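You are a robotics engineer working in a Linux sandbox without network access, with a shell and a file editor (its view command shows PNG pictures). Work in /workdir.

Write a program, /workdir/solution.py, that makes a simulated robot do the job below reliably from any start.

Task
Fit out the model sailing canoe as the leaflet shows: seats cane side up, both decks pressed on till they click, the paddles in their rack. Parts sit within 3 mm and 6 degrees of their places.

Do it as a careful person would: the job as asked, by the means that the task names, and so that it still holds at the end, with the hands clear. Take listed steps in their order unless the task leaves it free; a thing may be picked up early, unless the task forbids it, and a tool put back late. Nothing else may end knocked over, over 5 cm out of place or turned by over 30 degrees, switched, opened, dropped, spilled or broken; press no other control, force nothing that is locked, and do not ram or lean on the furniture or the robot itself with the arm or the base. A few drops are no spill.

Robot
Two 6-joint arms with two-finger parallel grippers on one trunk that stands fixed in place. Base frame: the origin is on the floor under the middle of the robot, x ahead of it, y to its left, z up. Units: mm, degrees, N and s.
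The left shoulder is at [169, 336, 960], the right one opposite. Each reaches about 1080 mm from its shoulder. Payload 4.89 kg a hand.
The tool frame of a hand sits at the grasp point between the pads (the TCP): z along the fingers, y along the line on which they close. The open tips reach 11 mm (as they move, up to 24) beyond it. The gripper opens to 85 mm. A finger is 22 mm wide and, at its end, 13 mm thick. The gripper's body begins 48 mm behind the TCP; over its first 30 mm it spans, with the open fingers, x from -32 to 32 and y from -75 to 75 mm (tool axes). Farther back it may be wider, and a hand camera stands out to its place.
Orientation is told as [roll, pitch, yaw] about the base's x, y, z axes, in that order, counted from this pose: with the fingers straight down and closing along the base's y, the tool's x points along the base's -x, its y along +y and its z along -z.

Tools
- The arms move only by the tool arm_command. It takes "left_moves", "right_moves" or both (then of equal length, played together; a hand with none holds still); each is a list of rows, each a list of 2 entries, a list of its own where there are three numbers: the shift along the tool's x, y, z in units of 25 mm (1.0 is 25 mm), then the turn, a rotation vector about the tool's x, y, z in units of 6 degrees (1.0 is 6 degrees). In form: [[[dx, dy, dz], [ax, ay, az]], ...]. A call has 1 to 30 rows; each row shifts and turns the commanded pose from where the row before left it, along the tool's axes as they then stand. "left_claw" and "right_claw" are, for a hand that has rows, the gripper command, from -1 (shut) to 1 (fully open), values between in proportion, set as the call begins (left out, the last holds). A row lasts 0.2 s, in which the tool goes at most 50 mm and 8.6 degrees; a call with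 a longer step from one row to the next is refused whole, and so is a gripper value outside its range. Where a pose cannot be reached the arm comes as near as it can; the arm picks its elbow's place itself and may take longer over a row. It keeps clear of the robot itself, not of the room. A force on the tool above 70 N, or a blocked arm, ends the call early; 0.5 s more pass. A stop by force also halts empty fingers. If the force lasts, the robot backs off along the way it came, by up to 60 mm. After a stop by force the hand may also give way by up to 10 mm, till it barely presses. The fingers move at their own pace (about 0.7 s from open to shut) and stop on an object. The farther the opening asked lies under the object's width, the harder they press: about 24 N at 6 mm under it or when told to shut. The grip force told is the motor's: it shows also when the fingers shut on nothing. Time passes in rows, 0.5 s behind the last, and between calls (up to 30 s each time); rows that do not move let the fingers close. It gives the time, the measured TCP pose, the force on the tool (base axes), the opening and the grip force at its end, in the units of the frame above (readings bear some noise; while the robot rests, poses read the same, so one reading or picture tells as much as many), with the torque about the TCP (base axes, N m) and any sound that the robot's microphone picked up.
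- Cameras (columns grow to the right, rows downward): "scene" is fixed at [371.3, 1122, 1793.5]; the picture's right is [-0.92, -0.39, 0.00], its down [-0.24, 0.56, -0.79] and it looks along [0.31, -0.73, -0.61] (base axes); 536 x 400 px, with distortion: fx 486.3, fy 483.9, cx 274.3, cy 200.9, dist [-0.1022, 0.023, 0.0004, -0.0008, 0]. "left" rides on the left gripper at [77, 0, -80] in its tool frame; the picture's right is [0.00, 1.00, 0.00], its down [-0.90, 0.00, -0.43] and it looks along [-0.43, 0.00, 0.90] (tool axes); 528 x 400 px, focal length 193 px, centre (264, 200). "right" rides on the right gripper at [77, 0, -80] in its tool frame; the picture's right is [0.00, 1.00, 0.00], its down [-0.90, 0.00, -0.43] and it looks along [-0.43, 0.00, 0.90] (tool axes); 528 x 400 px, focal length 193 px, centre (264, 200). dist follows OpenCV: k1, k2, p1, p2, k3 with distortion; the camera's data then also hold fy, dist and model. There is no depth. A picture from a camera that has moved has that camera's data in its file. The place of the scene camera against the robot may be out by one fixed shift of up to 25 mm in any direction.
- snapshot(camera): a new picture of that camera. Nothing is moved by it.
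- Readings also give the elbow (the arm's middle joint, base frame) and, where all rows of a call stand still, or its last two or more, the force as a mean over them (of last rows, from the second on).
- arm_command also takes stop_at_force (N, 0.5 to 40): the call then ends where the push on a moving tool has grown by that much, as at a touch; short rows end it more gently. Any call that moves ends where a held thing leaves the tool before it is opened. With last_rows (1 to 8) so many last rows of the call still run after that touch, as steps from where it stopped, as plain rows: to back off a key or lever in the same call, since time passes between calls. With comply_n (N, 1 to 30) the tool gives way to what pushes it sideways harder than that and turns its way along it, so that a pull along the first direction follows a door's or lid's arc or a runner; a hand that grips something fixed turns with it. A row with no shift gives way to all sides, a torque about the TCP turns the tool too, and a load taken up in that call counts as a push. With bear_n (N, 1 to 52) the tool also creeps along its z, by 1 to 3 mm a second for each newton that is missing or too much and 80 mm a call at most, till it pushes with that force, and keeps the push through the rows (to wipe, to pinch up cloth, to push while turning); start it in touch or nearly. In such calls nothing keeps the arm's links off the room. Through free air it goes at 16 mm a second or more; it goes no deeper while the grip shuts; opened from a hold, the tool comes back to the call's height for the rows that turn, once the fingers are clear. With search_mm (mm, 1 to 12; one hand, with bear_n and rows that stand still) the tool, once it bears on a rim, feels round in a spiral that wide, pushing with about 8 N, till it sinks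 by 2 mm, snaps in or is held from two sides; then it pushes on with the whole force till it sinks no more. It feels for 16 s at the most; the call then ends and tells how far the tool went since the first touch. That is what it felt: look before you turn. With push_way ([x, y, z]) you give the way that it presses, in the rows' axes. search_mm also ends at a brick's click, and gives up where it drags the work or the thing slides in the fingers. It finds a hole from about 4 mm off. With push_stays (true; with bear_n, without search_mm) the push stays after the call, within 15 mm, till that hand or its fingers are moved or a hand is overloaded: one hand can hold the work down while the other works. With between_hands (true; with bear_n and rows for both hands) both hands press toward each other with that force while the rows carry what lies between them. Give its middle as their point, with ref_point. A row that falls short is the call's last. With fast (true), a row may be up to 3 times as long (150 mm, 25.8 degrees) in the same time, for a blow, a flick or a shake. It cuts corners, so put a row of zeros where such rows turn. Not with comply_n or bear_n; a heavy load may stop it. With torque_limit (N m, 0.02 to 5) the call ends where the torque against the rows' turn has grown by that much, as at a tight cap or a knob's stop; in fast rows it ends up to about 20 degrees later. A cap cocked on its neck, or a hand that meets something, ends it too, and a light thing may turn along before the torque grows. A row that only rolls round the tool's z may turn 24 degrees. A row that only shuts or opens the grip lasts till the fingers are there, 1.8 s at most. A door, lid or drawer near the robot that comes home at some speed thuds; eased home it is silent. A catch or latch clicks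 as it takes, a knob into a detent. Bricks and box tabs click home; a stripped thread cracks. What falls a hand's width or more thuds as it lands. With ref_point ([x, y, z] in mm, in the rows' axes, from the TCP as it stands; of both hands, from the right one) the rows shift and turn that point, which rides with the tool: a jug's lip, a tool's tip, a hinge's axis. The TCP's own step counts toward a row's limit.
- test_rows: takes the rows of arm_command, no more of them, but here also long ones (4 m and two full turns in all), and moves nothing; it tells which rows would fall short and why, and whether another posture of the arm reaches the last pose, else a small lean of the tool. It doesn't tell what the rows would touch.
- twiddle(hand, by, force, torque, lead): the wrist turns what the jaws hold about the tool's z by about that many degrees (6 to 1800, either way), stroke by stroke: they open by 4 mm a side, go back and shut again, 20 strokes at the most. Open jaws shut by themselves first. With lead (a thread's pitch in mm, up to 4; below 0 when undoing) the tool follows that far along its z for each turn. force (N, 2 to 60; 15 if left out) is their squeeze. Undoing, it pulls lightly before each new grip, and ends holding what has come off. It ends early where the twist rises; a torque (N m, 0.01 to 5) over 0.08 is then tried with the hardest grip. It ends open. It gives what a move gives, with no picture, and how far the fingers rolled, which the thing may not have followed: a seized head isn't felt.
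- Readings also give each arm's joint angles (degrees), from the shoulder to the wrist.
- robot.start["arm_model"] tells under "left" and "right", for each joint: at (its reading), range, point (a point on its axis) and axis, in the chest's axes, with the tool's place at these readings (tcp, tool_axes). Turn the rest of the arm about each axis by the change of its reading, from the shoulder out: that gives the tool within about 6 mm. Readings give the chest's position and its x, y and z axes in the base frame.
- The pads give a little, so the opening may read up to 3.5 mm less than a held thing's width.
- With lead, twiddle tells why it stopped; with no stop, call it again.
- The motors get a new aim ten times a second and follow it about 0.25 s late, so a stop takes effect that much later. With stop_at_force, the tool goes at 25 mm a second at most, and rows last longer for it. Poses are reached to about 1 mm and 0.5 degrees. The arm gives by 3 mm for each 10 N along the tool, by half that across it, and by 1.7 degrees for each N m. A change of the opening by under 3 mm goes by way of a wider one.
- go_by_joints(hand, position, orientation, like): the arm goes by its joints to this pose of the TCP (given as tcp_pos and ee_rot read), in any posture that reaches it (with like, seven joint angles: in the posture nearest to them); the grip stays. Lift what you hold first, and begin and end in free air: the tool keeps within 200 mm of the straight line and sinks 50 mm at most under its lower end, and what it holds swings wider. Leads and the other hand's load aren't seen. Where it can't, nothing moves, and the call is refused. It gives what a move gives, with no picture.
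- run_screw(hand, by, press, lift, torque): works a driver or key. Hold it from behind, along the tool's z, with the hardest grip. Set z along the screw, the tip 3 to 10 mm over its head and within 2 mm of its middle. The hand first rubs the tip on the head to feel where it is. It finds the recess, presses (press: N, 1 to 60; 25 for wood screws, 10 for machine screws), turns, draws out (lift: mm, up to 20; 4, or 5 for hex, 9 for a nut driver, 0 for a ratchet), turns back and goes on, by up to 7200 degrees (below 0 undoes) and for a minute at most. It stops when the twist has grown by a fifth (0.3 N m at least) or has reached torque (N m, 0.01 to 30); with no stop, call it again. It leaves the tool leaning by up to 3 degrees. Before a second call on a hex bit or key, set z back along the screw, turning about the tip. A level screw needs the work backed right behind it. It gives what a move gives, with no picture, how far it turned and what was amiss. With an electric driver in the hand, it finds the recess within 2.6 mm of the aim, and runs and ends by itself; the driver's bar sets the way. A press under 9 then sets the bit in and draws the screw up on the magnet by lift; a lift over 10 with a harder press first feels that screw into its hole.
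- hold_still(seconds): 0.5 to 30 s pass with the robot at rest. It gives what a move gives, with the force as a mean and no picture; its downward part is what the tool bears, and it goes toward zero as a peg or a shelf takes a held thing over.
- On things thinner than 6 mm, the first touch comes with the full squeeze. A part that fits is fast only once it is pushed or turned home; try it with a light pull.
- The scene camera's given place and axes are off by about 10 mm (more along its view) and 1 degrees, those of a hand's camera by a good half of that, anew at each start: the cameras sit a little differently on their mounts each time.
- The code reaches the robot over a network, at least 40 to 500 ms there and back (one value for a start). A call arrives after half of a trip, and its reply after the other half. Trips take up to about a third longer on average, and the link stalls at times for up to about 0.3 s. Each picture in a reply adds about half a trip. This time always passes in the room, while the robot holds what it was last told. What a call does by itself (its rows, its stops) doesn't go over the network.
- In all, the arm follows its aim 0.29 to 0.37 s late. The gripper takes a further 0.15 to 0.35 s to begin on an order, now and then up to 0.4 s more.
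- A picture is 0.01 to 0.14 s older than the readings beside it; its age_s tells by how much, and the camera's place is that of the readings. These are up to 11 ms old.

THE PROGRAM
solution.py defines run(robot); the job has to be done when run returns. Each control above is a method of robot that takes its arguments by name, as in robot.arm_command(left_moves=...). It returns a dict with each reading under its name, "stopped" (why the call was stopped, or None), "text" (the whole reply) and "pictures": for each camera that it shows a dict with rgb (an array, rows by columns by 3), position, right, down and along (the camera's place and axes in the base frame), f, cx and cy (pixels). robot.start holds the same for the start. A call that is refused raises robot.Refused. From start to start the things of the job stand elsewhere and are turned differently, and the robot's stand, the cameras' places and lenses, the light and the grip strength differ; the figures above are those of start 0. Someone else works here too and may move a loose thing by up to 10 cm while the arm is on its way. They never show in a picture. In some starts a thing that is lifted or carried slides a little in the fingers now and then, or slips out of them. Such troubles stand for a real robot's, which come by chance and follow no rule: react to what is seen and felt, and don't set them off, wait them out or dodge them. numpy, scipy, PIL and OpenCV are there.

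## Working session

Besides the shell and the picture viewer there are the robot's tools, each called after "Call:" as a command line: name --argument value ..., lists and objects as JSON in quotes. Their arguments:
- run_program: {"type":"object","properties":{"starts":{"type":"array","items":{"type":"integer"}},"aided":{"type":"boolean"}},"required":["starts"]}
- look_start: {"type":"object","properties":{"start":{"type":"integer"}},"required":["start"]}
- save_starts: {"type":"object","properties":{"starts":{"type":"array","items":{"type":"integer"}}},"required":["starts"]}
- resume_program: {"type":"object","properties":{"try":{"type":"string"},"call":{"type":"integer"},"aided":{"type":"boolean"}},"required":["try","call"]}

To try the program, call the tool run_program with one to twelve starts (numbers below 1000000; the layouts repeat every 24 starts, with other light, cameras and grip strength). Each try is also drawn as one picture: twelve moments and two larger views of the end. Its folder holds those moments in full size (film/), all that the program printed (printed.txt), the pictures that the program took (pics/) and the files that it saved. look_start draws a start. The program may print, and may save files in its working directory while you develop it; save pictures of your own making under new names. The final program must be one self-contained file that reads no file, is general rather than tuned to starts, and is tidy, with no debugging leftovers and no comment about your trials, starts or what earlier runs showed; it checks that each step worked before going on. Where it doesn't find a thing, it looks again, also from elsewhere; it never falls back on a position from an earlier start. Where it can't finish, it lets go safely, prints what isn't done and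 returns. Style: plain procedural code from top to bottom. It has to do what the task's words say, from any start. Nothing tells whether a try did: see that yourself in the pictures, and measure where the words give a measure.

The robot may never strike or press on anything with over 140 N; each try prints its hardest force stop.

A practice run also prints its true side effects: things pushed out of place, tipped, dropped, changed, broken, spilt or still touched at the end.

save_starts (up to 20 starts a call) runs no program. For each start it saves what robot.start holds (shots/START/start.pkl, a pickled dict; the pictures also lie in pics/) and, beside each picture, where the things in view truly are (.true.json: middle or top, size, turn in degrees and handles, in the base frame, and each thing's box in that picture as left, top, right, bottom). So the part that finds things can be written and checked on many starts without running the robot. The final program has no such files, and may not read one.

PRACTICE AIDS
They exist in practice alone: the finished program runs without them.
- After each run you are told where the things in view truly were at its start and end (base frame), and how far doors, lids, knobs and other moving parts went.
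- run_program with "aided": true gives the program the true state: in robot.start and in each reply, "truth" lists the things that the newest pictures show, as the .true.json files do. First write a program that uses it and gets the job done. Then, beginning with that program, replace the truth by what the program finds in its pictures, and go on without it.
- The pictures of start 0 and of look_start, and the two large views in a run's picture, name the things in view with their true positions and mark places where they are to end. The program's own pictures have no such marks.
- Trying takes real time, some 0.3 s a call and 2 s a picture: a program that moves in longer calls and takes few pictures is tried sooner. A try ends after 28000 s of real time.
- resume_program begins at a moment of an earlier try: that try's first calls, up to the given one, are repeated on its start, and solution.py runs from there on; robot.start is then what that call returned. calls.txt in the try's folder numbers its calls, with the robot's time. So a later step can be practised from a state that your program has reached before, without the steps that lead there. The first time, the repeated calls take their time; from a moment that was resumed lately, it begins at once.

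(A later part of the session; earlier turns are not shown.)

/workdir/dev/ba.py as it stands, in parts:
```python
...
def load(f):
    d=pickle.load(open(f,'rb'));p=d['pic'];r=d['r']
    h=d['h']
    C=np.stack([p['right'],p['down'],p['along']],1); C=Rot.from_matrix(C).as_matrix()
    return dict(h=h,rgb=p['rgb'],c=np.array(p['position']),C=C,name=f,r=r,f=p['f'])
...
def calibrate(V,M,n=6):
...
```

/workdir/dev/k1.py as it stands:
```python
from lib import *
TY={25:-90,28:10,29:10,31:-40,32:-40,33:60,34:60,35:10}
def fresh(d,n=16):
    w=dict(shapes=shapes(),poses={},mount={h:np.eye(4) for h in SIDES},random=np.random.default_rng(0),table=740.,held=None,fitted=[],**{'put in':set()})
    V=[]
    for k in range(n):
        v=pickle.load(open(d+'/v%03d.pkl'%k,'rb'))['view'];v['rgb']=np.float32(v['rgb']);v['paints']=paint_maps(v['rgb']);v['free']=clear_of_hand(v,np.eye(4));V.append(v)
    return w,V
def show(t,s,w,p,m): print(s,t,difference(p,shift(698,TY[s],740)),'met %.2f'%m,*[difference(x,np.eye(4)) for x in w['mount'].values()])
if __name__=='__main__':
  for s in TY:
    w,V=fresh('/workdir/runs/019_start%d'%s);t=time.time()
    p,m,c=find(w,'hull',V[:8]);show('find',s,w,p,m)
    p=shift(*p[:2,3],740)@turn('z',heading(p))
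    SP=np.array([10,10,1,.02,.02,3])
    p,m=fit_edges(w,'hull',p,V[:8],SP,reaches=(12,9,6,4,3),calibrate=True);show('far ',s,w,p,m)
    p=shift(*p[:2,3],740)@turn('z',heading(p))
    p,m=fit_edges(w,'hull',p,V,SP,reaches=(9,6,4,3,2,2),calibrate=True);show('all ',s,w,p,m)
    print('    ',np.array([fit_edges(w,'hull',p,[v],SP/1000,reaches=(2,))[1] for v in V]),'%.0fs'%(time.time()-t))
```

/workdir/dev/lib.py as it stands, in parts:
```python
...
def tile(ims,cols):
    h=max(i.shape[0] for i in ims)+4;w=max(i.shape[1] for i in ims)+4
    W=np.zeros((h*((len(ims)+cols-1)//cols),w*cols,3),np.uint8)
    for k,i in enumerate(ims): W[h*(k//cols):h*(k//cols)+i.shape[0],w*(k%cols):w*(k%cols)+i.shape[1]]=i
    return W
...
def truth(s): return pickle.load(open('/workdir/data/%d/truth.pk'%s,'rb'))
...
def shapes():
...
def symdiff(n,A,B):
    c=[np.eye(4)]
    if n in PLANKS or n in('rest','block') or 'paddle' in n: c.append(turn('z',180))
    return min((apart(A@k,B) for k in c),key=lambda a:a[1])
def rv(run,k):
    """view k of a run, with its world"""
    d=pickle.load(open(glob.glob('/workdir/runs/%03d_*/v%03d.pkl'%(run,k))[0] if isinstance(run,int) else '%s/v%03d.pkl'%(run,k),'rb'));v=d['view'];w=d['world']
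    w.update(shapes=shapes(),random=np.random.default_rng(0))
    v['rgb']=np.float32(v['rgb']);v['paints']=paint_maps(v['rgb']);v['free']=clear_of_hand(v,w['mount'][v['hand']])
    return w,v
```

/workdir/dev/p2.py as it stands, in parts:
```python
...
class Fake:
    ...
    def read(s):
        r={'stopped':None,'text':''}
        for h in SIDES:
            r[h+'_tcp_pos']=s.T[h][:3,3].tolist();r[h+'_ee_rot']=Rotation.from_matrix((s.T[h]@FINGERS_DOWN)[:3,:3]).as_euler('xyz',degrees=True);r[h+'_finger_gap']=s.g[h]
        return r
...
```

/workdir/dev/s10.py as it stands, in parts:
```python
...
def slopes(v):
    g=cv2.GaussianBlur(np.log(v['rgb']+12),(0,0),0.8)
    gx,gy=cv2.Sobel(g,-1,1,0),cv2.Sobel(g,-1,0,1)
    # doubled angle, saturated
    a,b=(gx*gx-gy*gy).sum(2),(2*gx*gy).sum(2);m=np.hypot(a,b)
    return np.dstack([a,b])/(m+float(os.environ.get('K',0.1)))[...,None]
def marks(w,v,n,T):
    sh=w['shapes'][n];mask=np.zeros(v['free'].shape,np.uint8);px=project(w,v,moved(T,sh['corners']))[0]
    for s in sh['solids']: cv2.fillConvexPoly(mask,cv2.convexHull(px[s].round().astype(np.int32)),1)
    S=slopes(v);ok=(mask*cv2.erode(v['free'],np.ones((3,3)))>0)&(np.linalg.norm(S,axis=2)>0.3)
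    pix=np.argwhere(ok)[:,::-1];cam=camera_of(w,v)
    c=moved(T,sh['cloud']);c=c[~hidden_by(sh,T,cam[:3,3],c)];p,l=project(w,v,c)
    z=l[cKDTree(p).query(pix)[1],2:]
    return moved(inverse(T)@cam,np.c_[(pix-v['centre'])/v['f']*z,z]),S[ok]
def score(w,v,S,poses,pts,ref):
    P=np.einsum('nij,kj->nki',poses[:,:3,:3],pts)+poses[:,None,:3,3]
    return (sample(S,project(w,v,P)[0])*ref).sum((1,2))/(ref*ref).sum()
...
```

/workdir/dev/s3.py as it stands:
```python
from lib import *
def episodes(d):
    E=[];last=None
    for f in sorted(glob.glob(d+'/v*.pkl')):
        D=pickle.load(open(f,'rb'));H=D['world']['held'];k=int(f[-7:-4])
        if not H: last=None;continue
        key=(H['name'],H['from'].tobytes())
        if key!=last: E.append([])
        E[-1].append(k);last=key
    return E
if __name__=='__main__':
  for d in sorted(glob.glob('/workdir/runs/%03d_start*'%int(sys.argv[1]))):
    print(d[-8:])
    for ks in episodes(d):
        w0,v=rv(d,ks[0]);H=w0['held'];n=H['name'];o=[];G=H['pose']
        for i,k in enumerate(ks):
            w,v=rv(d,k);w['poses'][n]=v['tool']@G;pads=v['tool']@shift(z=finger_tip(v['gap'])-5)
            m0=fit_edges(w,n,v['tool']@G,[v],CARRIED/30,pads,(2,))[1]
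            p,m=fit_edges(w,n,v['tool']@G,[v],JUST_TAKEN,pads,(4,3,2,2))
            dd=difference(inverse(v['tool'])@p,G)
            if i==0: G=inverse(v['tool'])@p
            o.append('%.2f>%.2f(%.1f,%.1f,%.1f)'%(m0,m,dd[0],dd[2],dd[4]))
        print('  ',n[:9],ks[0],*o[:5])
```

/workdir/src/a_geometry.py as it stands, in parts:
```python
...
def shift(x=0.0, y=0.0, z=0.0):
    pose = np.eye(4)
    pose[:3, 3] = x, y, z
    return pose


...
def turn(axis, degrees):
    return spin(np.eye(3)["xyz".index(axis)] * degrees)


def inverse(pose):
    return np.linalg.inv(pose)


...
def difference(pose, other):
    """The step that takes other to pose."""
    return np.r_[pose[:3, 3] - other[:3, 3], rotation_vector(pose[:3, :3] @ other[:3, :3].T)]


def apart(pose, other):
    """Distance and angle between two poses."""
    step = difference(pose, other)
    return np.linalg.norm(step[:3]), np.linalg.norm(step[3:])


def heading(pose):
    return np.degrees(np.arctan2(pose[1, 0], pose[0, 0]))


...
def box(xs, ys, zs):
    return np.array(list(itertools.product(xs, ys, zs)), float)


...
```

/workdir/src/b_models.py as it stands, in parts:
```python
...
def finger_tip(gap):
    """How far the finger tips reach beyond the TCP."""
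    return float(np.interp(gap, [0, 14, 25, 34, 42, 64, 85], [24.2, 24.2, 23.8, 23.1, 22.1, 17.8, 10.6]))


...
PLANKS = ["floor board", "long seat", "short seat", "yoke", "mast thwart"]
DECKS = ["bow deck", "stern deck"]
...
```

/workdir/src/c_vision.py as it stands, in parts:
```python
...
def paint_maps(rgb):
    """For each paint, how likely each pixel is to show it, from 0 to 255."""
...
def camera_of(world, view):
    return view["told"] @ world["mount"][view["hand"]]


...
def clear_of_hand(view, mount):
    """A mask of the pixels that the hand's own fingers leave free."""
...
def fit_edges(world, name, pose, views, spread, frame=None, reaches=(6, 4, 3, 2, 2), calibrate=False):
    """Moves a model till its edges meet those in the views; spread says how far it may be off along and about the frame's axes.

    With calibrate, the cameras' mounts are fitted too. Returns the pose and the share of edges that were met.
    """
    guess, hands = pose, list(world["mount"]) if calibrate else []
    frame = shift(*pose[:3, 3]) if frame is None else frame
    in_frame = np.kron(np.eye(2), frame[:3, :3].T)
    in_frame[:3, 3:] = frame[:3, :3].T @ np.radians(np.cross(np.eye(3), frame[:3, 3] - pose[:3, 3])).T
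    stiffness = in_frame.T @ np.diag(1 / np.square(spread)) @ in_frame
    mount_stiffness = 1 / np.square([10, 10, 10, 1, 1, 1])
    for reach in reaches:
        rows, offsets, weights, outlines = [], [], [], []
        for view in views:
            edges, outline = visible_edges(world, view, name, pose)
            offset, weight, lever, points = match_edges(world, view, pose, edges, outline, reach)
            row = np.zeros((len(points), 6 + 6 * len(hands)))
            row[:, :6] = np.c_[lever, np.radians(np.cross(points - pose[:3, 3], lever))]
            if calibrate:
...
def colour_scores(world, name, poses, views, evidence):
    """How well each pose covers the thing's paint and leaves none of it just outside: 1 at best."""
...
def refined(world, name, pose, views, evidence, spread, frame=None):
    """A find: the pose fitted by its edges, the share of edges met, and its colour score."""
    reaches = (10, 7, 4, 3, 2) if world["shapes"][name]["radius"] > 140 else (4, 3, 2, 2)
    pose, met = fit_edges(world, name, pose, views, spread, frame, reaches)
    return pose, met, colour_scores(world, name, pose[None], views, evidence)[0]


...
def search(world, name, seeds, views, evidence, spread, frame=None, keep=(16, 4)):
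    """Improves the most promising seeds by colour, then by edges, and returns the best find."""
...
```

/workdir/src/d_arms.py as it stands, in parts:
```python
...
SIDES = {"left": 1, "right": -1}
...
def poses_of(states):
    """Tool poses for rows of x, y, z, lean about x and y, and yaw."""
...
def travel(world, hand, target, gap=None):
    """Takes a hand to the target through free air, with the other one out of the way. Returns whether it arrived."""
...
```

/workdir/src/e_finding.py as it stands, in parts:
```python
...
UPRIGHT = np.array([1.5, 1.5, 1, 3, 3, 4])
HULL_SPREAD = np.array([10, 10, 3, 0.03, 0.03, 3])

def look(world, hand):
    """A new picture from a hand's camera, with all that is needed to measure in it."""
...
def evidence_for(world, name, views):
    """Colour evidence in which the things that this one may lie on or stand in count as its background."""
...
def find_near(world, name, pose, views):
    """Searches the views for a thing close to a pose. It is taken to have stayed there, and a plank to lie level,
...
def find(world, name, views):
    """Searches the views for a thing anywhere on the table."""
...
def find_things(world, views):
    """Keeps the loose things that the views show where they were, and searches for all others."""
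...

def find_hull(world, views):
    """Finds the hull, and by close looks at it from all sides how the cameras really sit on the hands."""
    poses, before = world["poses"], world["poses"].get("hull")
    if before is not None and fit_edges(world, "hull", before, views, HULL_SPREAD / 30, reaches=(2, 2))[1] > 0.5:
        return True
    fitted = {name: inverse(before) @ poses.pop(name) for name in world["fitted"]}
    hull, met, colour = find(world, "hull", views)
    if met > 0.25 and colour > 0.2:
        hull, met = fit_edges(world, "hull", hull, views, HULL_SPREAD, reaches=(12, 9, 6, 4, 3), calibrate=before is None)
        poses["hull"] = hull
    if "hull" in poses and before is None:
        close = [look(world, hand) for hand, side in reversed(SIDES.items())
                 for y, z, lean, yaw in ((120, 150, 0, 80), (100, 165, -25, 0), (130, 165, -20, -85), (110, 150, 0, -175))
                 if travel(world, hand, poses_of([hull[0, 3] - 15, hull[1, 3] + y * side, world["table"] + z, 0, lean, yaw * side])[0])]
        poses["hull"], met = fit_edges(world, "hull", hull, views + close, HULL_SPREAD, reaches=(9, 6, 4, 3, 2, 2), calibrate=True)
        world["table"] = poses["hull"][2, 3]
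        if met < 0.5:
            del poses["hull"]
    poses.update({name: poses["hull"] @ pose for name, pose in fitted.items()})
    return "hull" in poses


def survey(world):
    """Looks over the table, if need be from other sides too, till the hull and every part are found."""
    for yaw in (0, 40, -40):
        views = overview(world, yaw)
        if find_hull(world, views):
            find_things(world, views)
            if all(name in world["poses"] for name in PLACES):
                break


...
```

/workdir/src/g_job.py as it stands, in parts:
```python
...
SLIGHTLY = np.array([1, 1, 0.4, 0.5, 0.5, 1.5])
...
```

View /tmp/a.png

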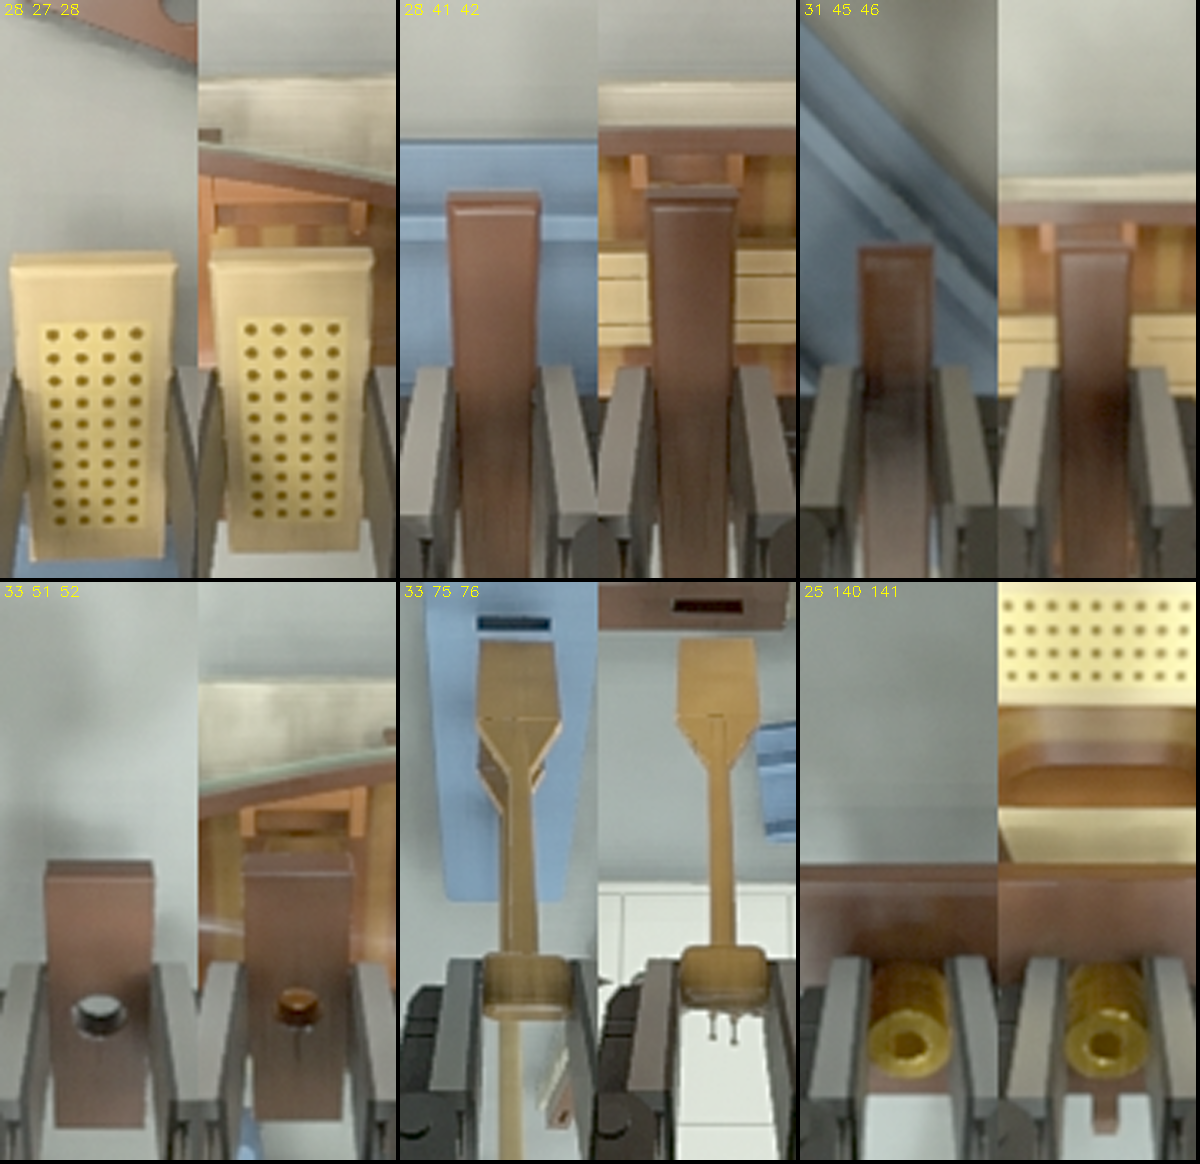

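```bash
cd /workdir/dev; export OMP_NUM_THREADS=1 OPENBLAS_NUM_THREADS=1; cat > s12.py <<'E'
from s10 import *
for d in sorted(glob.glob('/workdir/runs/019_start*')):
    for ks in episodes(d):
        if len(ks)<3: continue
        w0,v0=rv(d,ks[0]);n=w0['held']['name'];G=pickle.load(open(d+'/v%03d.pkl'%ks[1],'rb'))['world']['held']['pose']
        T=v0['tool']@G;pts,ref=marks(w0,v0,n,T);o=[]
        pts,ref=pts[::max(1,len(pts)//400)],ref[::max(1,len(pts)//400)]
        pads=v0['tool']@shift(z=finger_tip(v0['gap'])-5)
        for k in ks[1:3]:
            w,v=rv(d,k);S=slopes(v);best=np.zeros(3);R=w0['random']
            def f(st):
                P=np.tile(np.eye(4),(len(st),1,1));P[:,0,3],P[:,2,3]=st[:,0],st[:,1];P[:,:3,:3]=Rotation.from_euler('y',st[:,2:],degrees=True).as_matrix()
                return score(w0,v0,S,pads@P@inverse(pads)@T,pts,ref)
            for sc,N in((3,1500),(1,300),(.5,200),(.25,100),(.12,100)):
                st=best+R.normal(size=(N,3))*sc*np.array([1,1,1.]);st[0]=best
                best=st[(f(st)-0.003*np.abs(st).sum(1)).argmax()]
            s=f(np.array([[0,0,0.],best]))
            o.append('%.2f>%.2f %s'%(*s,best.round(1)))
        print(d[-2:],n[:9].ljust(9),ks[0],'down',(-v0['tool'][2,:3]).round(1),*o,sep=' | ')
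E
python3 s12.py
```

```text
25 | floor boa | 19 | down | [ 0.2 -0.   1. ] | 0.87>0.87 [0. 0. 0.] | 0.86>0.86 [0. 0. 0.]
25 | short sea | 27 | down | [ 0.4 -0.   0.9] | 0.86>0.86 [0. 0. 0.] | 0.89>0.89 [0. 0. 0.]
25 | yoke      | 35 | down | [0.2 0.  1. ] | 0.86>0.86 [0. 0. 0.] | 0.79>0.79 [0. 0. 0.]
25 | long seat | 43 | down | [0.2 0.  1. ] | 0.84>0.84 [0. 0. 0.] | 0.87>0.87 [0. 0. 0.]
25 | mast thwa | 51 | down | [ 0.2 -0.   1. ] | 0.61>0.61 [0. 0. 0.] | 0.52>0.52 [0. 0. 0.]
25 | mast thwa | 57 | down | [-0. -0.  1.] | 0.87>0.87 [0. 0. 0.] | 0.79>0.79 [0. 0. 0.]
25 | bow deck  | 65 | down | [-0. -0.  1.] | 0.44>0.44 [0. 0. 0.] | 0.47>0.47 [0. 0. 0.]
25 | bow deck  | 92 | down | [-0.  0.  1.] | 0.59>0.59 [0. 0. 0.] | 0.54>0.54 [0. 0. 0.]
25 | bow deck  | 111 | down | [-0. -0.  1.] | 0.66>0.67 [-0.6 -0.1 -0.3] | 0.60>0.62 [-0.7  0.  -0.3]
25 | bow deck  | 132 | down | [0.2 0.  1. ] | 0.66>0.66 [0. 0. 0.] | 0.59>0.59 [0. 0. 0.]
25 | stern dec | 140 | down | [0. 0. 1.] | 0.48>0.48 [0. 0. 0.] | 0.47>0.47 [0. 0. 0.]
25 | aft paddl | 159 | down | [0.2 0.  1. ] | 0.90>0.90 [0. 0. 0.] | 0.91>0.91 [0. 0. 0.]
28 | floor boa | 19 | down | [-0.4  0.   0.9] | 0.83>0.83 [0. 0. 0.] | 0.83>0.83 [-0.4 -0.2  0. ]
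28 | short sea | 27 | down | [-0. -0.  1.] | 0.25>0.83 [ 0.2  1.5 -0.3] | 0.26>0.76 [1.  0.6 0.3]
28 | short sea | 33 | down | [ 0.3 -0.   0.9] | 0.77>0.77 [0. 0. 0.] | 0.78>0.78 [ 0.  -0.  -0.1]
28 | yoke      | 41 | down | [-0.  0.  1.] | 0.67>0.72 [0.5 0.7 0.6] | 0.67>0.74 [0.5 0.7 0.7]
28 | yoke      | 47 | down | [-0.  0.  1.] | 0.89>0.89 [0. 0. 0.] | 0.84>0.84 [0. 0. 0.]
28 | yoke      | 55 | down | [-0.  0.  1.] | 0.90>0.90 [0. 0. 0.] | 0.83>0.83 [0. 0. 0.]
29 | floor boa | 19 | down | [ 0.4 -0.   0.9] | 0.85>0.85 [0. 0. 0.] | 0.85>0.85 [0. 0. 0.]
29 | short sea | 27 | down | [ 0.3 -0.1  0.9] | 0.87>0.87 [0. 0. 0.] | 0.85>0.85 [0. 0. 0.]
29 | short sea | 35 | down | [ 0.5 -0.2  0.8] | 0.83>0.83 [0. 0. 0.] | 0.05>0.40 [ 1.8 -0.2 10. ]
29 | short sea | 41 | down | [0.4 0.  0.9] | 0.70>0.70 [0. 0. 0.] | 0.67>0.67 [0. 0. 0.]
29 | yoke      | 49 | down | [-0. -0.  1.] | 0.78>0.78 [0. 0. 0.] | 0.71>0.71 [0. 0. 0.]
29 | long seat | 57 | down | [0.  0.3 1. ] | 0.79>0.79 [0. 0. 0.] | 0.73>0.73 [0. 0. 0.]
31 | floor boa | 19 | down | [0.2 0.  1. ] | 0.83>0.83 [0. 0. 0.] | 0.84>0.84 [0. 0. 0.]
31 | short sea | 31 | down | [-0.2  0.   1. ] | 0.87>0.87 [0. 0. 0.] | 0.86>0.86 [0. 0. 0.]
31 | yoke      | 45 | down | [-0.2  0.   1. ] | 0.29>0.31 [ 0.9 -2.2 -0.8] | 0.27>0.28 [-0.5 -0.3 -0. ]
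31 | long seat | 53 | down | [-0.2  0.   1. ] | 0.78>0.78 [0. 0. 0.] | 0.79>0.79 [0. 0. 0.]
31 | long seat | 63 | down | [ 0.2 -0.   1. ] | 0.81>0.81 [0. 0. 0.] | 0.84>0.84 [0. 0. 0.]
31 | mast thwa | 71 | down | [0.5 0.  0.9] | 0.73>0.73 [0. 0. 0.] | 0.63>0.63 [0. 0. 0.]
31 | bow deck  | 79 | down | [0.4 0.  0.9] | 0.76>0.76 [0. 0. 0.] | 0.53>0.53 [0. 0. 0.]
31 | stern dec | 87 | down | [-0.  0.  1.] | 0.79>0.79 [0. 0. 0.] | 0.65>0.65 [0. 0. 0.]
33 | floor boa | 19 | down | [0.2 0.  1. ] | 0.85>0.85 [0. 0. 0.] | 0.86>0.86 [0. 0. 0.]
33 | short sea | 27 | down | [ 0.6 -0.1  0.8] | 0.75>0.75 [0. 0. 0.] | 0.78>0.78 [0. 0. 0.]
33 | yoke      | 35 | down | [-0.  0.  1.] | 0.80>0.80 [0. 0. 0.] | 0.74>0.74 [0. 0. 0.]
33 | long seat | 43 | down | [ 0. -0.  1.] | 0.88>0.88 [0. 0. 0.] | 0.87>0.87 [0. 0. 0.]
33 | mast thwa | 51 | down | [ 0. -0.  1.] | 0.39>0.57 [1.2 0.5 0.3] | 0.35>0.53 [ 2.4 -0.1 -0.8]
33 | bow deck  | 59 | down | [-0. -0.  1.] | 0.62>0.62 [0. 0. 0.] | 0.40>0.44 [-0.6 -0.1  0.1]
33 | stern dec | 67 | down | [0. 0. 1.] | 0.73>0.73 [0. 0. 0.] | 0.67>0.67 [0. 0. 0.]
33 | aft paddl | 75 | down | [ 0.4 -0.   0.9] | 0.64>0.74 [ 2.3  0.8 -0.9] | 0.64>0.73 [ 1.2  2.2 -0.6]
33 | fore padd | 94 | down | [ 0.2 -0.   1. ] | 0.79>0.80 [ 0.6  0.2 -0.3] | 0.76>0.78 [ 0.6 -0.  -1.3]
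33 | mast      | 102 | down | [0.2 0.1 1. ] | 0.93>0.93 [0. 0. 0.] | 0.89>0.89 [0. 0. 0.]
34 | floor boa | 19 | down | [0.2 0.  1. ] | 0.86>0.86 [0. 0. 0.] | 0.85>0.85 [0. 0. 0.]
34 | short sea | 38 | down | [-0.6 -0.   0.8] | 0.85>0.85 [0. 0. 0.] | 0.85>0.85 [0. 0. 0.]
34 | yoke      | 46 | down | [-0. -0.  1.] | 0.75>0.75 [0. 0. 0.] | 0.73>0.73 [0. 0. 0.]
34 | long seat | 54 | down | [0. 0. 1.] | 0.87>0.87 [0. 0. 0.] | 0.80>0.80 [0. 0. 0.]
34 | long seat | 60 | down | [ 0.2 -0.1  1. ] | 0.75>0.75 [0. 0. 0.] | 0.61>0.62 [ 0.1 -0.1 -0.8]
34 | long seat | 67 | down | [0.3 0.2 0.9] | 0.76>0.76 [0. 0. 0.] | 0.25>0.53 [-0.2  2.3 -9.4]
34 | long seat | 73 | down | [0.2 0.3 0.9] | 0.78>0.78 [0. 0. 0.] | 0.25>0.56 [ 1.4 -1.  -4.9]
35 | floor boa | 19 | down | [-0.2  0.   1. ] | 0.73>0.73 [ 0.1 -0.   0. ] | 0.75>0.75 [0. 0. 0.]
35 | short sea | 27 | down | [0.5 0.2 0.9] | 0.80>0.80 [0. 0. 0.] | 0.77>0.77 [0. 0. 0.]
35 | short sea | 35 | down | [0.4 0.2 0.9] | 0.82>0.82 [0. 0. 0.] | 0.76>0.76 [0. 0. 0.]
```

```bash
cd /workdir/dev; export OMP_NUM_THREADS=1 OPENBLAS_NUM_THREADS=1; python3 - <<'E'
import pickle,glob
T=pickle.load(open('/workdir/data/4/truth.pk','rb'))
for k in list(T)[:20]: print(k,T[k])
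print(open(glob.glob('/workdir/shots/4/pics/*scene.true.json')[0]).read()[:600])
E
```

```text
short seat {'name': 'short seat', 'centre': [830.0, 384.0, 744.0], 'size': [26.0, 63.0, 8.0], 'yaw': 102.0, 'tilt': 0, 'foot_top_z': [740.0, 748.0]}
carrying yoke {'name': 'carrying yoke', 'centre': [930.0, 274.0, 760.0], 'size': [14.0, 86.0, 8.0], 'yaw': -77.0, 'tilt': 0, 'foot_top_z': [756.0, 764.0]}
long seat {'name': 'long seat', 'centre': [942.0, 218.0, 760.0], 'size': [26.0, 79.0, 8.0], 'yaw': -77.0, 'tilt': 0, 'foot_top_z': [756.0, 764.0]}
mast thwart {'name': 'mast thwart', 'centre': [759.0, 385.0, 744.0], 'size': [20.0, 61.0, 8.0], 'yaw': -7.0, 'tilt': 0, 'foot_top_z': [740.0, 748.0]}
floor board {'name': 'floor board', 'centre': [911.0, 37.0, 744.0], 'size': [150.0, 26.0, 9.0], 'yaw': -93.0, 'tilt': 0, 'foot_top_z': [740.0, 749.0]}
mast {'name': 'mast', 'centre': [947.0, -204.0, 838.0], 'size': [108.0, 8.0, 190.0], 'yaw': -96.0, 'tilt': 4, 'foot_top_z': [740.0, 936.0]}
pennant {'name': 'pennant', 'centre': [925.0, -405.0, 783.0], 'size': [37.0, 6.0, 75.0], 'yaw': 84.0, 'tilt': 2, 'foot_top_z': [745.0, 821.0]}
paddle-302.0 {'name': 'paddle', 'centre': [936.0, -302.0, 811.0], 'size': [24.0, 8.0, 131.0], 'yaw': -6.0, 'tilt': 2, 'foot_top_z': [746.0, 877.0]}
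paddle-343.0 {'name': 'paddle', 'centre': [932.0, -343.0, 811.0], 'size': [24.0, 8.0, 131.0], 'yaw': -6.0, 'tilt': 2, 'foot_top_z': [746.0, 877.0]}
bow deck {'name': 'bow deck', 'centre': [769.0, -314.0, 752.0], 'size': [56.0, 62.0, 24.0], 'yaw': -176.0, 'tilt': 0, 'foot_top_z': [740.0, 764.0]}
stern deck {'name': 'stern deck', 'centre': [666.0, 313.0, 752.0], 'size': [56.0, 62.0, 24.0], 'yaw': -119.0, 'tilt': 0, 'foot_top_z': [740.0, 764.0]}
parts rest {'name': 'parts rest', 'centre': [920.0, 318.0, 748.0], 'size': [280.0, 80.0, 16.0], 'yaw': -77.0, 'tilt': 0, 'foot_top_z': [740.0, 756.0]}
canoe hull {'name': 'canoe hull', 'centre': [722.0, 10.0, 789.0], 'size': [474.0, 145.0, 98.0], 'yaw': -90.0, 'tilt': 0, 'foot_top_z': [740.0, 838.0]}
canoe leaflet {'name': 'canoe leaflet', 'centre': [1121.0, 53.0, 873.0], 'size': [420.0, 193.0, 265.0], 'yaw': -94.0, 'tilt': 0, 'foot_top_z': [740.0, 1005.0]}
wooden triangle {'name': 'wooden triangle', 'centre': [804.0, -525.0, 748.0], 'size': [58.0, 53.0, 16.0], 'yaw': -42.0, 'tilt': 0, 'foot_top_z': [740.0, 756.0]}
parts block {'name': 'parts block', 'centre': [936.0, -304.0, 751.0], 'size': [220.0, 60.0, 22.0], 'yaw': -96.0, 'tilt': 0, 'foot_top_z': [740.0, 762.0]}
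wooden square {'name': 'wooden square', 'centre': [880.0, -630.0, 748.0], 'size': [52.0, 52.0, 16.0], 'yaw': -66.0, 'tilt': 0, 'foot_top_z': [740.0, 756.0]}
wooden circle {'name': 'wooden circle', 'centre': [750.0, -640.0, 748.0], 'size': [52.0, 52.0, 16.0], 'yaw': -90.0, 'tilt': 0, 'foot_top_z': [740.0, 756.0]}
wooden oblong {'name': 'wooden oblong', 'centre': [880.0, -760.0, 748.0], 'size': [32.0, 56.0, 16.0], 'yaw': -110.0, 'tilt': 0, 'foot_top_z': [740.0, 756.0]}
{"time_s": 0.0, "things": [{"name": "short seat", "centre": [830.0, 384.0, 744.0], "size": [26.0, 63.0, 8.0], "yaw": 102.0, "tilt": 0, "foot_top_z": [740.0, 748.0], "box": [211, 325, 238, 339]}, {"name": "carrying yoke", "centre": [930.0, 274.0, 760.0], "size": [14.0, 86.0, 8.0], "yaw": -77.0, "tilt": 0, "foot_top_z": [756.0, 764.0], "box": [193, 278, 225, 288]}, {"name": "long seat", "centre": [942.0, 218.0, 760.0], "size": [26.0, 79.0, 8.0], "yaw": -77.0, "tilt": 0, "foot_top_z": [756.0, 764.0], "box": [199, 259, 229, 272]}, {"name": "mast thwart", "centre": [759.0, 385.0, 744.0], "size": [2
```

```bash
cd /workdir; python3 - <<'E'
import re
def sub(f,a,b,n=1):
    s=open(f).read();assert s.count(a)>=1,(f,a);open(f,'w').write(s.replace(a,b) if n==0 else s.replace(a,b,n))
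f='src/e_finding.py'
s=open(f).read()
i=s.index('def find_hull');j=s.index('def survey')
s=s[:i]+'''def calibrate(world, hull, views):
    """Learns, by close looks at the hull from all sides, how the cameras really sit. Returns the hull's pose, or None."""
    hull = fit_edges(world, "hull", hull, views, HULL_SPREAD, reaches=(12, 9, 6, 4, 3), calibrate=True)[0]
    close = [look(world, hand) for hand, side in reversed(SIDES.items())
             for y, z, lean, yaw in ((120, 150, 0, 80), (100, 165, -25, 0), (130, 165, -20, -85), (110, 150, 0, -175))
             if travel(world, hand, poses_of([hull[0, 3] - 15, hull[1, 3] + y * side, world["table"] + z, 0, lean, yaw * side])[0])]
    # Pictures from one side can't tell a shift of the hull from one of the cameras; those from the other sides can.
    steps = box(range(-24, 25, 2), range(-24, 25, 2), [0])
    on_mount = {view["hand"]: steps @ camera_of(world, view)[:3, :3] for view in views}
    scores = np.zeros(len(steps))
    for view, evidence in zip(close, evidence_for(world, "hull", close)):
        poses = np.tile(hull, (len(steps), 1, 1))
        poses[:, :3, 3] += steps - on_mount[view["hand"]] @ camera_of(world, view)[:3, :3].T
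        scores += colour_scores(world, "hull", poses, [view], [evidence])
    for hand in on_mount:
        world["mount"][hand] = world["mount"][hand] @ shift(*on_mount[hand][scores.argmax()])
    hull, met = fit_edges(world, "hull", shift(*steps[scores.argmax()]) @ hull, views + close, HULL_SPREAD, calibrate=True)
    if met < 0.65:
        return None
    world["table"] = hull[2, 3]
    return hull


def move_hull(world, hull):
    """Notes a new pose of the hull, and takes along what is fitted in it."""
    poses = world["poses"]
    poses.update({name: hull @ inverse(poses["hull"]) @ poses[name] for name in world["fitted"]}, hull=hull)


def find_hull(world, views):
    """Finds the hull, unless it still is where it was. Returns whether it is found."""
    before = world["poses"].get("hull")
    if before is not None and fit_edges(world, "hull", before, views, HULL_SPREAD / 100, reaches=(2,))[1] > 0.7:
        return True
    hull, met, colour = find({**world, "poses": {}}, "hull", views)
    if met < 0.25 or colour < 0.2:
        return False
    hull = shift(*hull[:2, 3], world["table"]) @ turn("z", heading(hull))
    if before is None:
        world["poses"]["hull"] = hull
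        hull = calibrate(world, hull, views)
        del world["poses"]["hull"]
    else:
        hull = fit_edges({**world, "poses": {}}, "hull", hull, views, HULL_SPREAD * (1, 1, 0.02, 1, 1, 1))[0]
    if hull is not None:
        move_hull(world, hull)
    return hull is not None


'''+s[j:]
s=s.replace('HULL_SPREAD = np.array([10, 10, 3, 0.03, 0.03, 3])','HULL_SPREAD = np.array([10, 10, 1, 0.02, 0.02, 3])')
open(f,'w').write(s)
sub('src/c_vision.py','mount_stiffness = 1 / np.square([10, 10, 10, 1, 1, 1])','mount_stiffness = 1 / np.square([6, 6, 8, 0.7, 0.7, 0.7])')
E
cd dev; cat > k3.py <<'E'
# recalibrate a run offline -> /tmp/cal_RUN.pkl
from k1 import *
import lib
out={}
for d in sorted(glob.glob('/workdir/runs/%03d_start*'%int(sys.argv[1]))):
    s=int(d.split('start')[1]);w,V=fresh(d);it=iter(V[8:])
    lib.look=lambda w,h:next(it);lib.travel=lambda *a:True
    r=lib.find_hull(w,V[:8]);p=w['poses']['hull'];print(s,r,p[:3,3],round(heading(p),2),*[difference(x,np.eye(4)) for x in w['mount'].values()])
    out[s]=(p,w['mount'])
pickle.dump(out,open('/tmp/cal_%d.pkl'%int(sys.argv[1]),'wb'))
E
export OMP_NUM_THREADS=1 OPENBLAS_NUM_THREADS=1; python3 k3.py 19; cat f5.py
```

```text
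25 True [698.04 -90.34 740.39] -0.05 [-1.33 -3.39 -0.08 -0.56 -0.16  0.29] [-2.08 -3.19  4.88  0.36  0.85  0.07]
28 True [697.8   10.14 740.56] -0.1 [0.39 2.49 9.71 0.63 0.32 0.36] [ 2.98 -1.5  -8.1  -0.19  0.12 -0.23]
29 True [697.89  10.35 741.02] -0.1 [-9.02 -1.99 -2.85  0.08  0.12 -0.25] [-5.5   1.91 -2.    0.08 -0.04 -0.18]
31 True [698.06 -40.09 740.15] 0.05 [0.45 0.52 3.72 0.24 0.17 0.01] [-4.24  0.36  8.34 -0.58  0.11  0.41]
32 True [698.02 -40.25 741.03] 0.06 [-1.8   6.66 10.59 -0.39  0.47  0.03] [-6.4   1.93 11.03 -0.27 -0.48 -0.22]
33 True [698.19  59.65 740.57] 0.11 [ 0.43 -2.46 -1.38  0.31 -0.28 -0.08] [-5.11 -2.66 -3.57 -0.06 -0.31 -0.34]
34 True [698.55  59.7  741.16] 0.04 [-3.33  1.27 -5.65 -0.38  0.41  0.38] [-4.22  4.43  1.44 -0.12  0.29 -0.22]
35 True [698.    10.43 740.57] -0.07 [ 2.13 -2.19  1.58 -0.33  0.17  0.88] [ 2.06  1.02 -4.46 -0.03 -0.18 -0.54]
from lib import *
import lib
from multiprocessing import Pool
cv2.setNumThreads(1);shapes();PP=pickle.load(open('poses.pkl','rb'))
def one(s):
    w=calworld(s);w['fitted']=[];V=views(s,w);P=PP[s];o=[];t=time.time();log=[]
    f0,f1=lib.find,lib.find_near
    def wrap(f):
        def g(w,n,*v): r=f(w,n,*v);log.append((n,r[1],r[2]));return r
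        return g
    lib.find,lib.find_near=wrap(f0),wrap(f1)
    lib.find_things(w,V);lib.find,lib.find_near=f0,f1
    Q={n:(a,b) for n,a,b in log}
    for n in P:
        if n=='hull': continue
        if n not in w['poses']: o.append('**%s missing %s'%(n,np.round(Q.get(n,0),2)));continue
        d=symdiff(n,w['poses'][n],P[n]);q,c=Q.get(n,(1,1))
        o+=['%s%s %.0f/%.0f q%.2f c%.2f'%('**' if d[0]>3 or d[1]>6 else '',n[:5],*d,q,c)]*int(d[0]>3+3*(n=='leaflet') or d[1]>6 or q+c<1.2 and n not in IN_BLOCK and n!='leaflet')
    return '%d %.0fs '%(s,time.time()-t)+'|'.join(o)+' dark %.2f %.2f '%tuple(socket_darkness(w,n,V) if n in w['poses'] else 9 for n in DECKS)+' '.join('%.1f/%.1f'%Q.get(n,(0,0)) for n in ['leaflet'])
with Pool(2) as p:
    for r in p.imap(one,map(int,sys.argv[1:])): print(r)
```

```bash
cd /workdir; python3 - <<'E'
f='src/e_finding.py'
s=open(f).read()
i=s.index('def find_hull');j=s.index('def survey')
s=s[:i]+'''def find_hull(world, views):
    """Finds the hull, unless it still is where it was. Returns whether it is found."""
    poses, bare = world["poses"], {**world, "poses": {}}
    if "hull" in poses and fit_edges(world, "hull", poses["hull"], views, HULL_SPREAD / 100, reaches=(2,))[1] > 0.7:
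        return True
    hull, met, colour = find(bare, "hull", views)
    if met < 0.25 or colour < 0.2:
        return False
    hull = shift(*hull[:2, 3], world["table"]) @ turn("z", heading(hull))
    if "hull" not in poses:
        return calibrate(world, hull, views)
    move_hull(world, fit_edges(bare, "hull", hull, views, SLID_ON_TABLE)[0])
    return True


'''+s[j:]
s=s.replace('''really sit. Returns the hull's pose, or None."""
    hull = fit_edges(''','''really sit. Returns whether that worked."""
    hull = world["poses"]["hull"] = fit_edges(''')
s=s.replace('''    if met < 0.65:
        return None
    world["table"] = hull[2, 3]
    return hull
''','''    if met < 0.65:
        world["poses"], world["mount"] = {}, {hand: np.eye(4) for hand in SIDES}
        return False
    world["poses"]["hull"], world["table"] = hull, hull[2, 3]
    return True
''')
s=s.replace('HULL_SPREAD = np.array([10, 10, 1, 0.02, 0.02, 3])','HULL_SPREAD = np.array([10, 10, 1, 0.02, 0.02, 3])\nSLID_ON_TABLE = np.array([3, 3, 0.03, 0.005, 0.005, 0.5])')
open(f,'w').write(s)
E
cd dev; cat > k4.py <<'E'
# overview + first close views of a run against the truth: k4.py run [starts]
from k1 import *
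import lib,re
from multiprocessing import Pool
cv2.setNumThreads(1);shapes();PP=pickle.load(open('poses.pkl','rb'));run=int(sys.argv[1])
def recal(w,s,run):
    if os.path.exists('/tmp/cal_%d.pkl'%run):
        p,m=pickle.load(open('/tmp/cal_%d.pkl'%run,'rb'))[s]
    else:
        W=pickle.load(open('/workdir/runs/%03d_start%d/v016.pkl'%(run,s),'rb'))['world'];p,m=W['poses']['hull'],W['mount']
    w['poses']['hull'],w['mount'],w['table']=p,m,p[2,3]
def gv(w,d,k):
    v=pickle.load(open(d+'/v%03d.pkl'%k,'rb'))['view'];v['rgb']=np.float32(v['rgb']);v['paints']=paint_maps(v['rgb']);v['free']=clear_of_hand(v,w['mount'][v['hand']]);return v
def err(n,A,B):
    c=[np.eye(4)]+[turn('z',180)]*(n in PLANKS or n in('rest','block') or 'paddle' in n)
    A=min((A@k for k in c),key=lambda a:apart(a,B)[1]);return difference(inverse(B)@A,np.eye(4))
def one(s):
    d='/workdir/runs/%03d_start%d'%(run,s);w,V=fresh(d,8);recal(w,s,run);P=dict(PP[s%24]);o=[];Q={}
    f1=lib.find_near
    def g(w,n,*v): r=f1(w,n,*v);Q[n]=r[1:];return r
    lib.find_near=g;lib.find_things(w,V);lib.find_near=f1
    for n in P:
        if n=='hull': continue
        if n not in w['poses']: o.append('  **%s missing %s'%(n,np.round(Q.get(n,0),2)));continue
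        e=symdiff(n,w['poses'][n],P[n])
        if e[0]>3+3*(n=='leaflet') or e[1]>6 or n in PLANKS+DECKS and sum(Q[n])<1.2: o.append('  far %s %s %s'%(n,err(n,w['poses'][n],P[n]).round(1),np.round(Q.get(n,0),2)))
    done=set();L=open(d+'/log.txt').read().split('\n')
    for i,l in enumerate(L):
        m=re.search(r'p(\d+)\] near ([a-z ]+) \[.*\[(\d+), (\d+)\]$',l)
        if m and m[2] not in done and m[2] in w['poses']:
            n=m[2];done.add(n);k=int(m[4]);W=pickle.load(open(d+'/v%03d.pkl'%k,'rb'))['world']
            if apart(W['poses'][n],P[n])[0]>25: continue
            for f in W['fitted']: w['poses'].pop(f,None)
            C=[gv(w,d,int(m[3])),gv(w,d,k)];r=find_near(w,n,w['poses'][n],C);w['poses'][n]=r[0]
            t='  %-11s %s %.2f %.2f'%(n,err(n,r[0],P[n]).round(1),*r[1:])
            if os.path.exists(d+'/v%03d.pkl'%(k+2)):
                H=pickle.load(open(d+'/v%03d.pkl'%(k+2),'rb'))['world']['held']
                if H and H['name']==n:
                    v=gv(w,d,k+1);h=refined(w,n,r[0],[v],evidence_for(w,n,[v]),SLIGHTLY);a=fit_edges(w,n,r[0],C+[v],SLIGHTLY,reaches=(3,2,2))[0]
                    t+=' hover %s %.2f %.2f all %s'%(err(n,h[0],P[n])[:3].round(1),*h[1:],err(n,a,P[n])[:3].round(1))
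            o.append(t)
    return '%d\n'%s+'\n'.join(o)
if __name__=='__main__':
  with Pool(2) as p:
    for r in p.imap(one,list(map(int,sys.argv[2:])) or [int(d.split('start')[1]) for d in sorted(glob.glob('/workdir/runs/%03d_start*'%run))]): print(r)
E
export OMP_NUM_THREADS=1 OPENBLAS_NUM_THREADS=1; time python3 k4.py 19
```

```text
25
  far short seat [ 1.9 -0.   3.  16.6  0.1 -0.9] [0.79 0.97]
  floor board [-0.1  0.2  0.3 -0.6  0.1  0.1] 0.75 0.93 hover [ 0.  -0.   0.7] 0.85 0.86 all [-0.   0.1  0.5]
  short seat  [ 0.1  0.1 -0.   1.3 -0.1 -0.2] 0.80 0.92 hover [-0.2 -0.1  0.3] 0.83 0.90 all [0.1 0.  0.1]
  yoke        [ 0.  -0.2  0.3  2.  -0.8 -0.8] 0.79 0.77 hover [ 0.3 -0.2  0.3] 0.82 0.91 all [ 0.1 -0.2  0.3]
  long seat   [-0.5  0.2  0.6  0.4 -0.4 -0.1] 0.84 0.83 hover [-1.   0.1  0.8] 0.89 0.90 all [-0.6  0.1  0.6]
  mast thwart [ 0.6 -0.2  0.4  0.8  1.2  1. ] 0.86 0.88 hover [ 0.5 -0.5  0.3] 0.84 0.82 all [ 0.6 -0.3  0.5]
  bow deck    [-0.5  0.1 -0.5  0.1  0.7  0.2] 0.74 0.76 hover [-0.9  0.3 -0.6] 0.61 0.54 all [-0.5  0.1 -0.5]
  stern deck  [ 0.4  0.  -1.   0.2  0.7  0.1] 0.82 0.78 hover [ 0.5 -0.1 -1.1] 0.85 0.71 all [ 0.4 -0.1 -1. ]
  aft paddle  [ 0.4 -0.9  0.9 -0.3 -0.   1.5] 0.59 0.20
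  fore paddle [ 0.6 -0.4  0.7 -0.5  0.4  1.2] 0.65 0.22
28
  floor board [ 0.  -0.3 -0.1  0.2 -0.1 -0.1] 0.88 0.86 hover [ 0.2 -0.4 -0. ] 0.86 0.73 all [ 0.1 -0.3 -0. ]
  short seat  [-0.3 -0.5 -0.5 -0.3  0.8 -1.1] 0.82 0.85 hover [-0.6 -0.5 -0.6] 0.83 0.78 all [-0.4 -0.5 -0.5]
  yoke        [ 0.  -0.   0.7  2.2 -0.9 -0.7] 0.77 0.81 hover [-0.5 -0.3  0.6] 0.85 0.88 all [-0.2 -0.1  0.6]
29
  far leaflet [-0.3 -0.1  7.1 -0.1 -3.4 -0.1] [0.89 0.83]
  floor board [ 0.6  0.1  1.1 -0.2 -0.2 -0.2] 0.86 0.92 hover [0.2 0.4 1.4] 0.85 0.93 all [0.5 0.2 1.1]
  short seat  [-0.1  0.   1.2 -1.3 -0.1 -0.3] 0.80 0.82 hover [-0.2  0.2  1.4] 0.88 0.76 all [-0.1  0.1  1.3]
  yoke        [ 0.5  0.1  0.5  4.  -0.6 -0.3] 0.84 0.81 hover [0.9 0.1 0.4] 0.82 0.92 all [0.6 0.1 0.5]
  long seat   [  0.3   0.7   1.7 -13.4  -1.   -0.4] 0.83 0.85 hover [-0.4  0.2  1.7] 0.70 0.85 all [0.1 0.6 1.9]
31
  floor board [-0.4  0.1 -0.  -0.3  0.2  0.1] 0.70 0.90 hover [-0.3 -0.2  0.5] 0.82 0.89 all [-0.4 -0.  -0.1]
  short seat  [  0.2   0.1   0.  -16.3   0.5  -0. ] 0.75 0.93 hover [ 0.3  0.4 -0.1] 0.76 0.63 all [0.3 0.2 0.2]
  yoke        [ -6.9 -16.9  -1.7   3.   -1.9  45.3] 0.67 0.73
  long seat   [-0.1 -2.8  0.6 -8.2 -0.7  6.2] 0.82 0.89 hover [-0.8 -3.7  0.5] 0.74 0.86 all [-0.2 -3.1  0.6]
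  mast thwart [-1.2 -0.4 -0.7  3.4 -1.  -0.2] 0.75 0.84 hover [-0.7 -0.4 -0.8] 0.82 0.77 all [-1.  -0.4 -0.6]
  bow deck    [-0.3 -0.1 -1.1 -0.5  0.4  0.4] 0.67 0.68 hover [-0.3 -0.  -1.4] 0.73 0.64 all [-0.4  0.  -1.5]
  stern deck  [-0.4  0.5 -1.9 -0.6 -0.7 -0.1] 0.82 0.73 hover [-0.3  0.4 -2.1] 0.81 0.61 all [-0.4  0.4 -2. ]
  aft paddle  [ 0.5 -0.3  0.1 -0.1  0.3  1.2] 0.64 0.20
32
  far leaflet [-0.   0.2  7.3 -0.1 -3.7 -0. ] [0.89 0.85]
  floor board [-0.1  0.1  1.4  0.7 -0.4 -0.3] 0.81 0.91
33
  floor board [-0.3  0.1  0.2  0.7  0.1  0.4] 0.72 0.87 hover [-0.5  0.5  0.5] 0.82 0.88 all [-0.4  0.3  0.2]
  short seat  [  0.8  -0.4  -2.7 -17.9   0.6  -0.6] 0.86 0.94 hover [ 1.7 -0.3 -2.5] 0.79 0.90 all [ 0.9 -0.5 -2.8]
  yoke        [-1.2 -0.2 -0.1  2.3 -0.2 -0.7] 0.77 0.84 hover [-0.7 -0.4 -0.1] 0.88 0.90 all [-1.  -0.3 -0. ]
  long seat   [-0.5  0.1  0.3  0.6 -0.5  0.1] 0.84 0.87 hover [-1.1  0.1  0.5] 0.88 0.83 all [-0.7  0.1  0.3]
  mast thwart [ 0.4 -0.8  0.6  1.4  0.8  0.8] 0.84 0.86 hover [ 0.8 -0.9  0.6] 0.86 0.83 all [ 0.6 -0.9  0.5]
  bow deck    [ 0.6 -0.1 -0.8  0.  -1.   0.2] 0.78 0.77 hover [ 0.9 -0.3 -1. ] 0.74 0.77 all [ 0.6 -0.2 -0.9]
  stern deck  [-0.8 -0.6 -0.9  0.9  0.4  0.2] 0.83 0.75 hover [-1.  -0.5 -1.1] 0.83 0.69 all [-0.7 -0.5 -1.3]
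  aft paddle  [ 0.1  0.6  0.5  0.3 -0.1  1.8] 0.71 0.37 hover [0.4 0.6 0.5] 0.67 0.41 all [0.2 0.8 0.4]
  fore paddle [ 0.9 -0.3  0.9 -0.7  0.4  1.2] 0.57 0.26
  mast        [-0.6 -0.9  0.2  0.4 -0.2  1.5] 0.89 0.51 hover [-0.9 -1.1  0.2] 0.91 0.69 all [-0.9 -0.9  0.2]
34
  far leaflet [ 0.3  0.2  6.7 -0.2 -4.  -0.1] [0.89 0.81]
  floor board [-0.1  0.2  1.4 -0.1 -0.1  0.1] 0.73 0.94 hover [ 1.3 -0.2  1.4] 0.81 0.92 all [-0.  -0.   1.1]
  short seat  [ -1.    3.9  16.5 -16.1 -66.3 -14.9] 0.19 -0.30
  yoke        [-0.3  0.   1.5  2.1  0.4 -0.4] 0.73 0.80 hover [ 0.1 -0.1  1.5] 0.85 0.90 all [-0.1  0.   1.6]
  long seat   [-0.6 -0.3  1.5 -0.7 -0.6 -0.1] 0.80 0.90 hover [-1.3 -0.2  1.6] 0.87 0.83 all [-0.9 -0.3  1.5]
35
  far short seat [ 0.1 -0.5 -1.8 -2.7  6.1 -2.7] [0.83 0.91]
  floor board [-0.3  0.4 -0.4  0.1  0.2  0. ] 0.87 0.92 hover [ 0.1  0.1 -0.1] 0.84 0.73 all [-0.2  0.3 -0.2]
  short seat  [ 0.5 -0.6 -1.8 -2.2  5.9 -2.9] 0.87 0.91 hover [ 0.5 -0.7 -1.5] 0.83 0.85 all [ 0.5 -0.6 -1.7]
real	2m49.605s
user	5m13.076s
sys	0m2.091s
```

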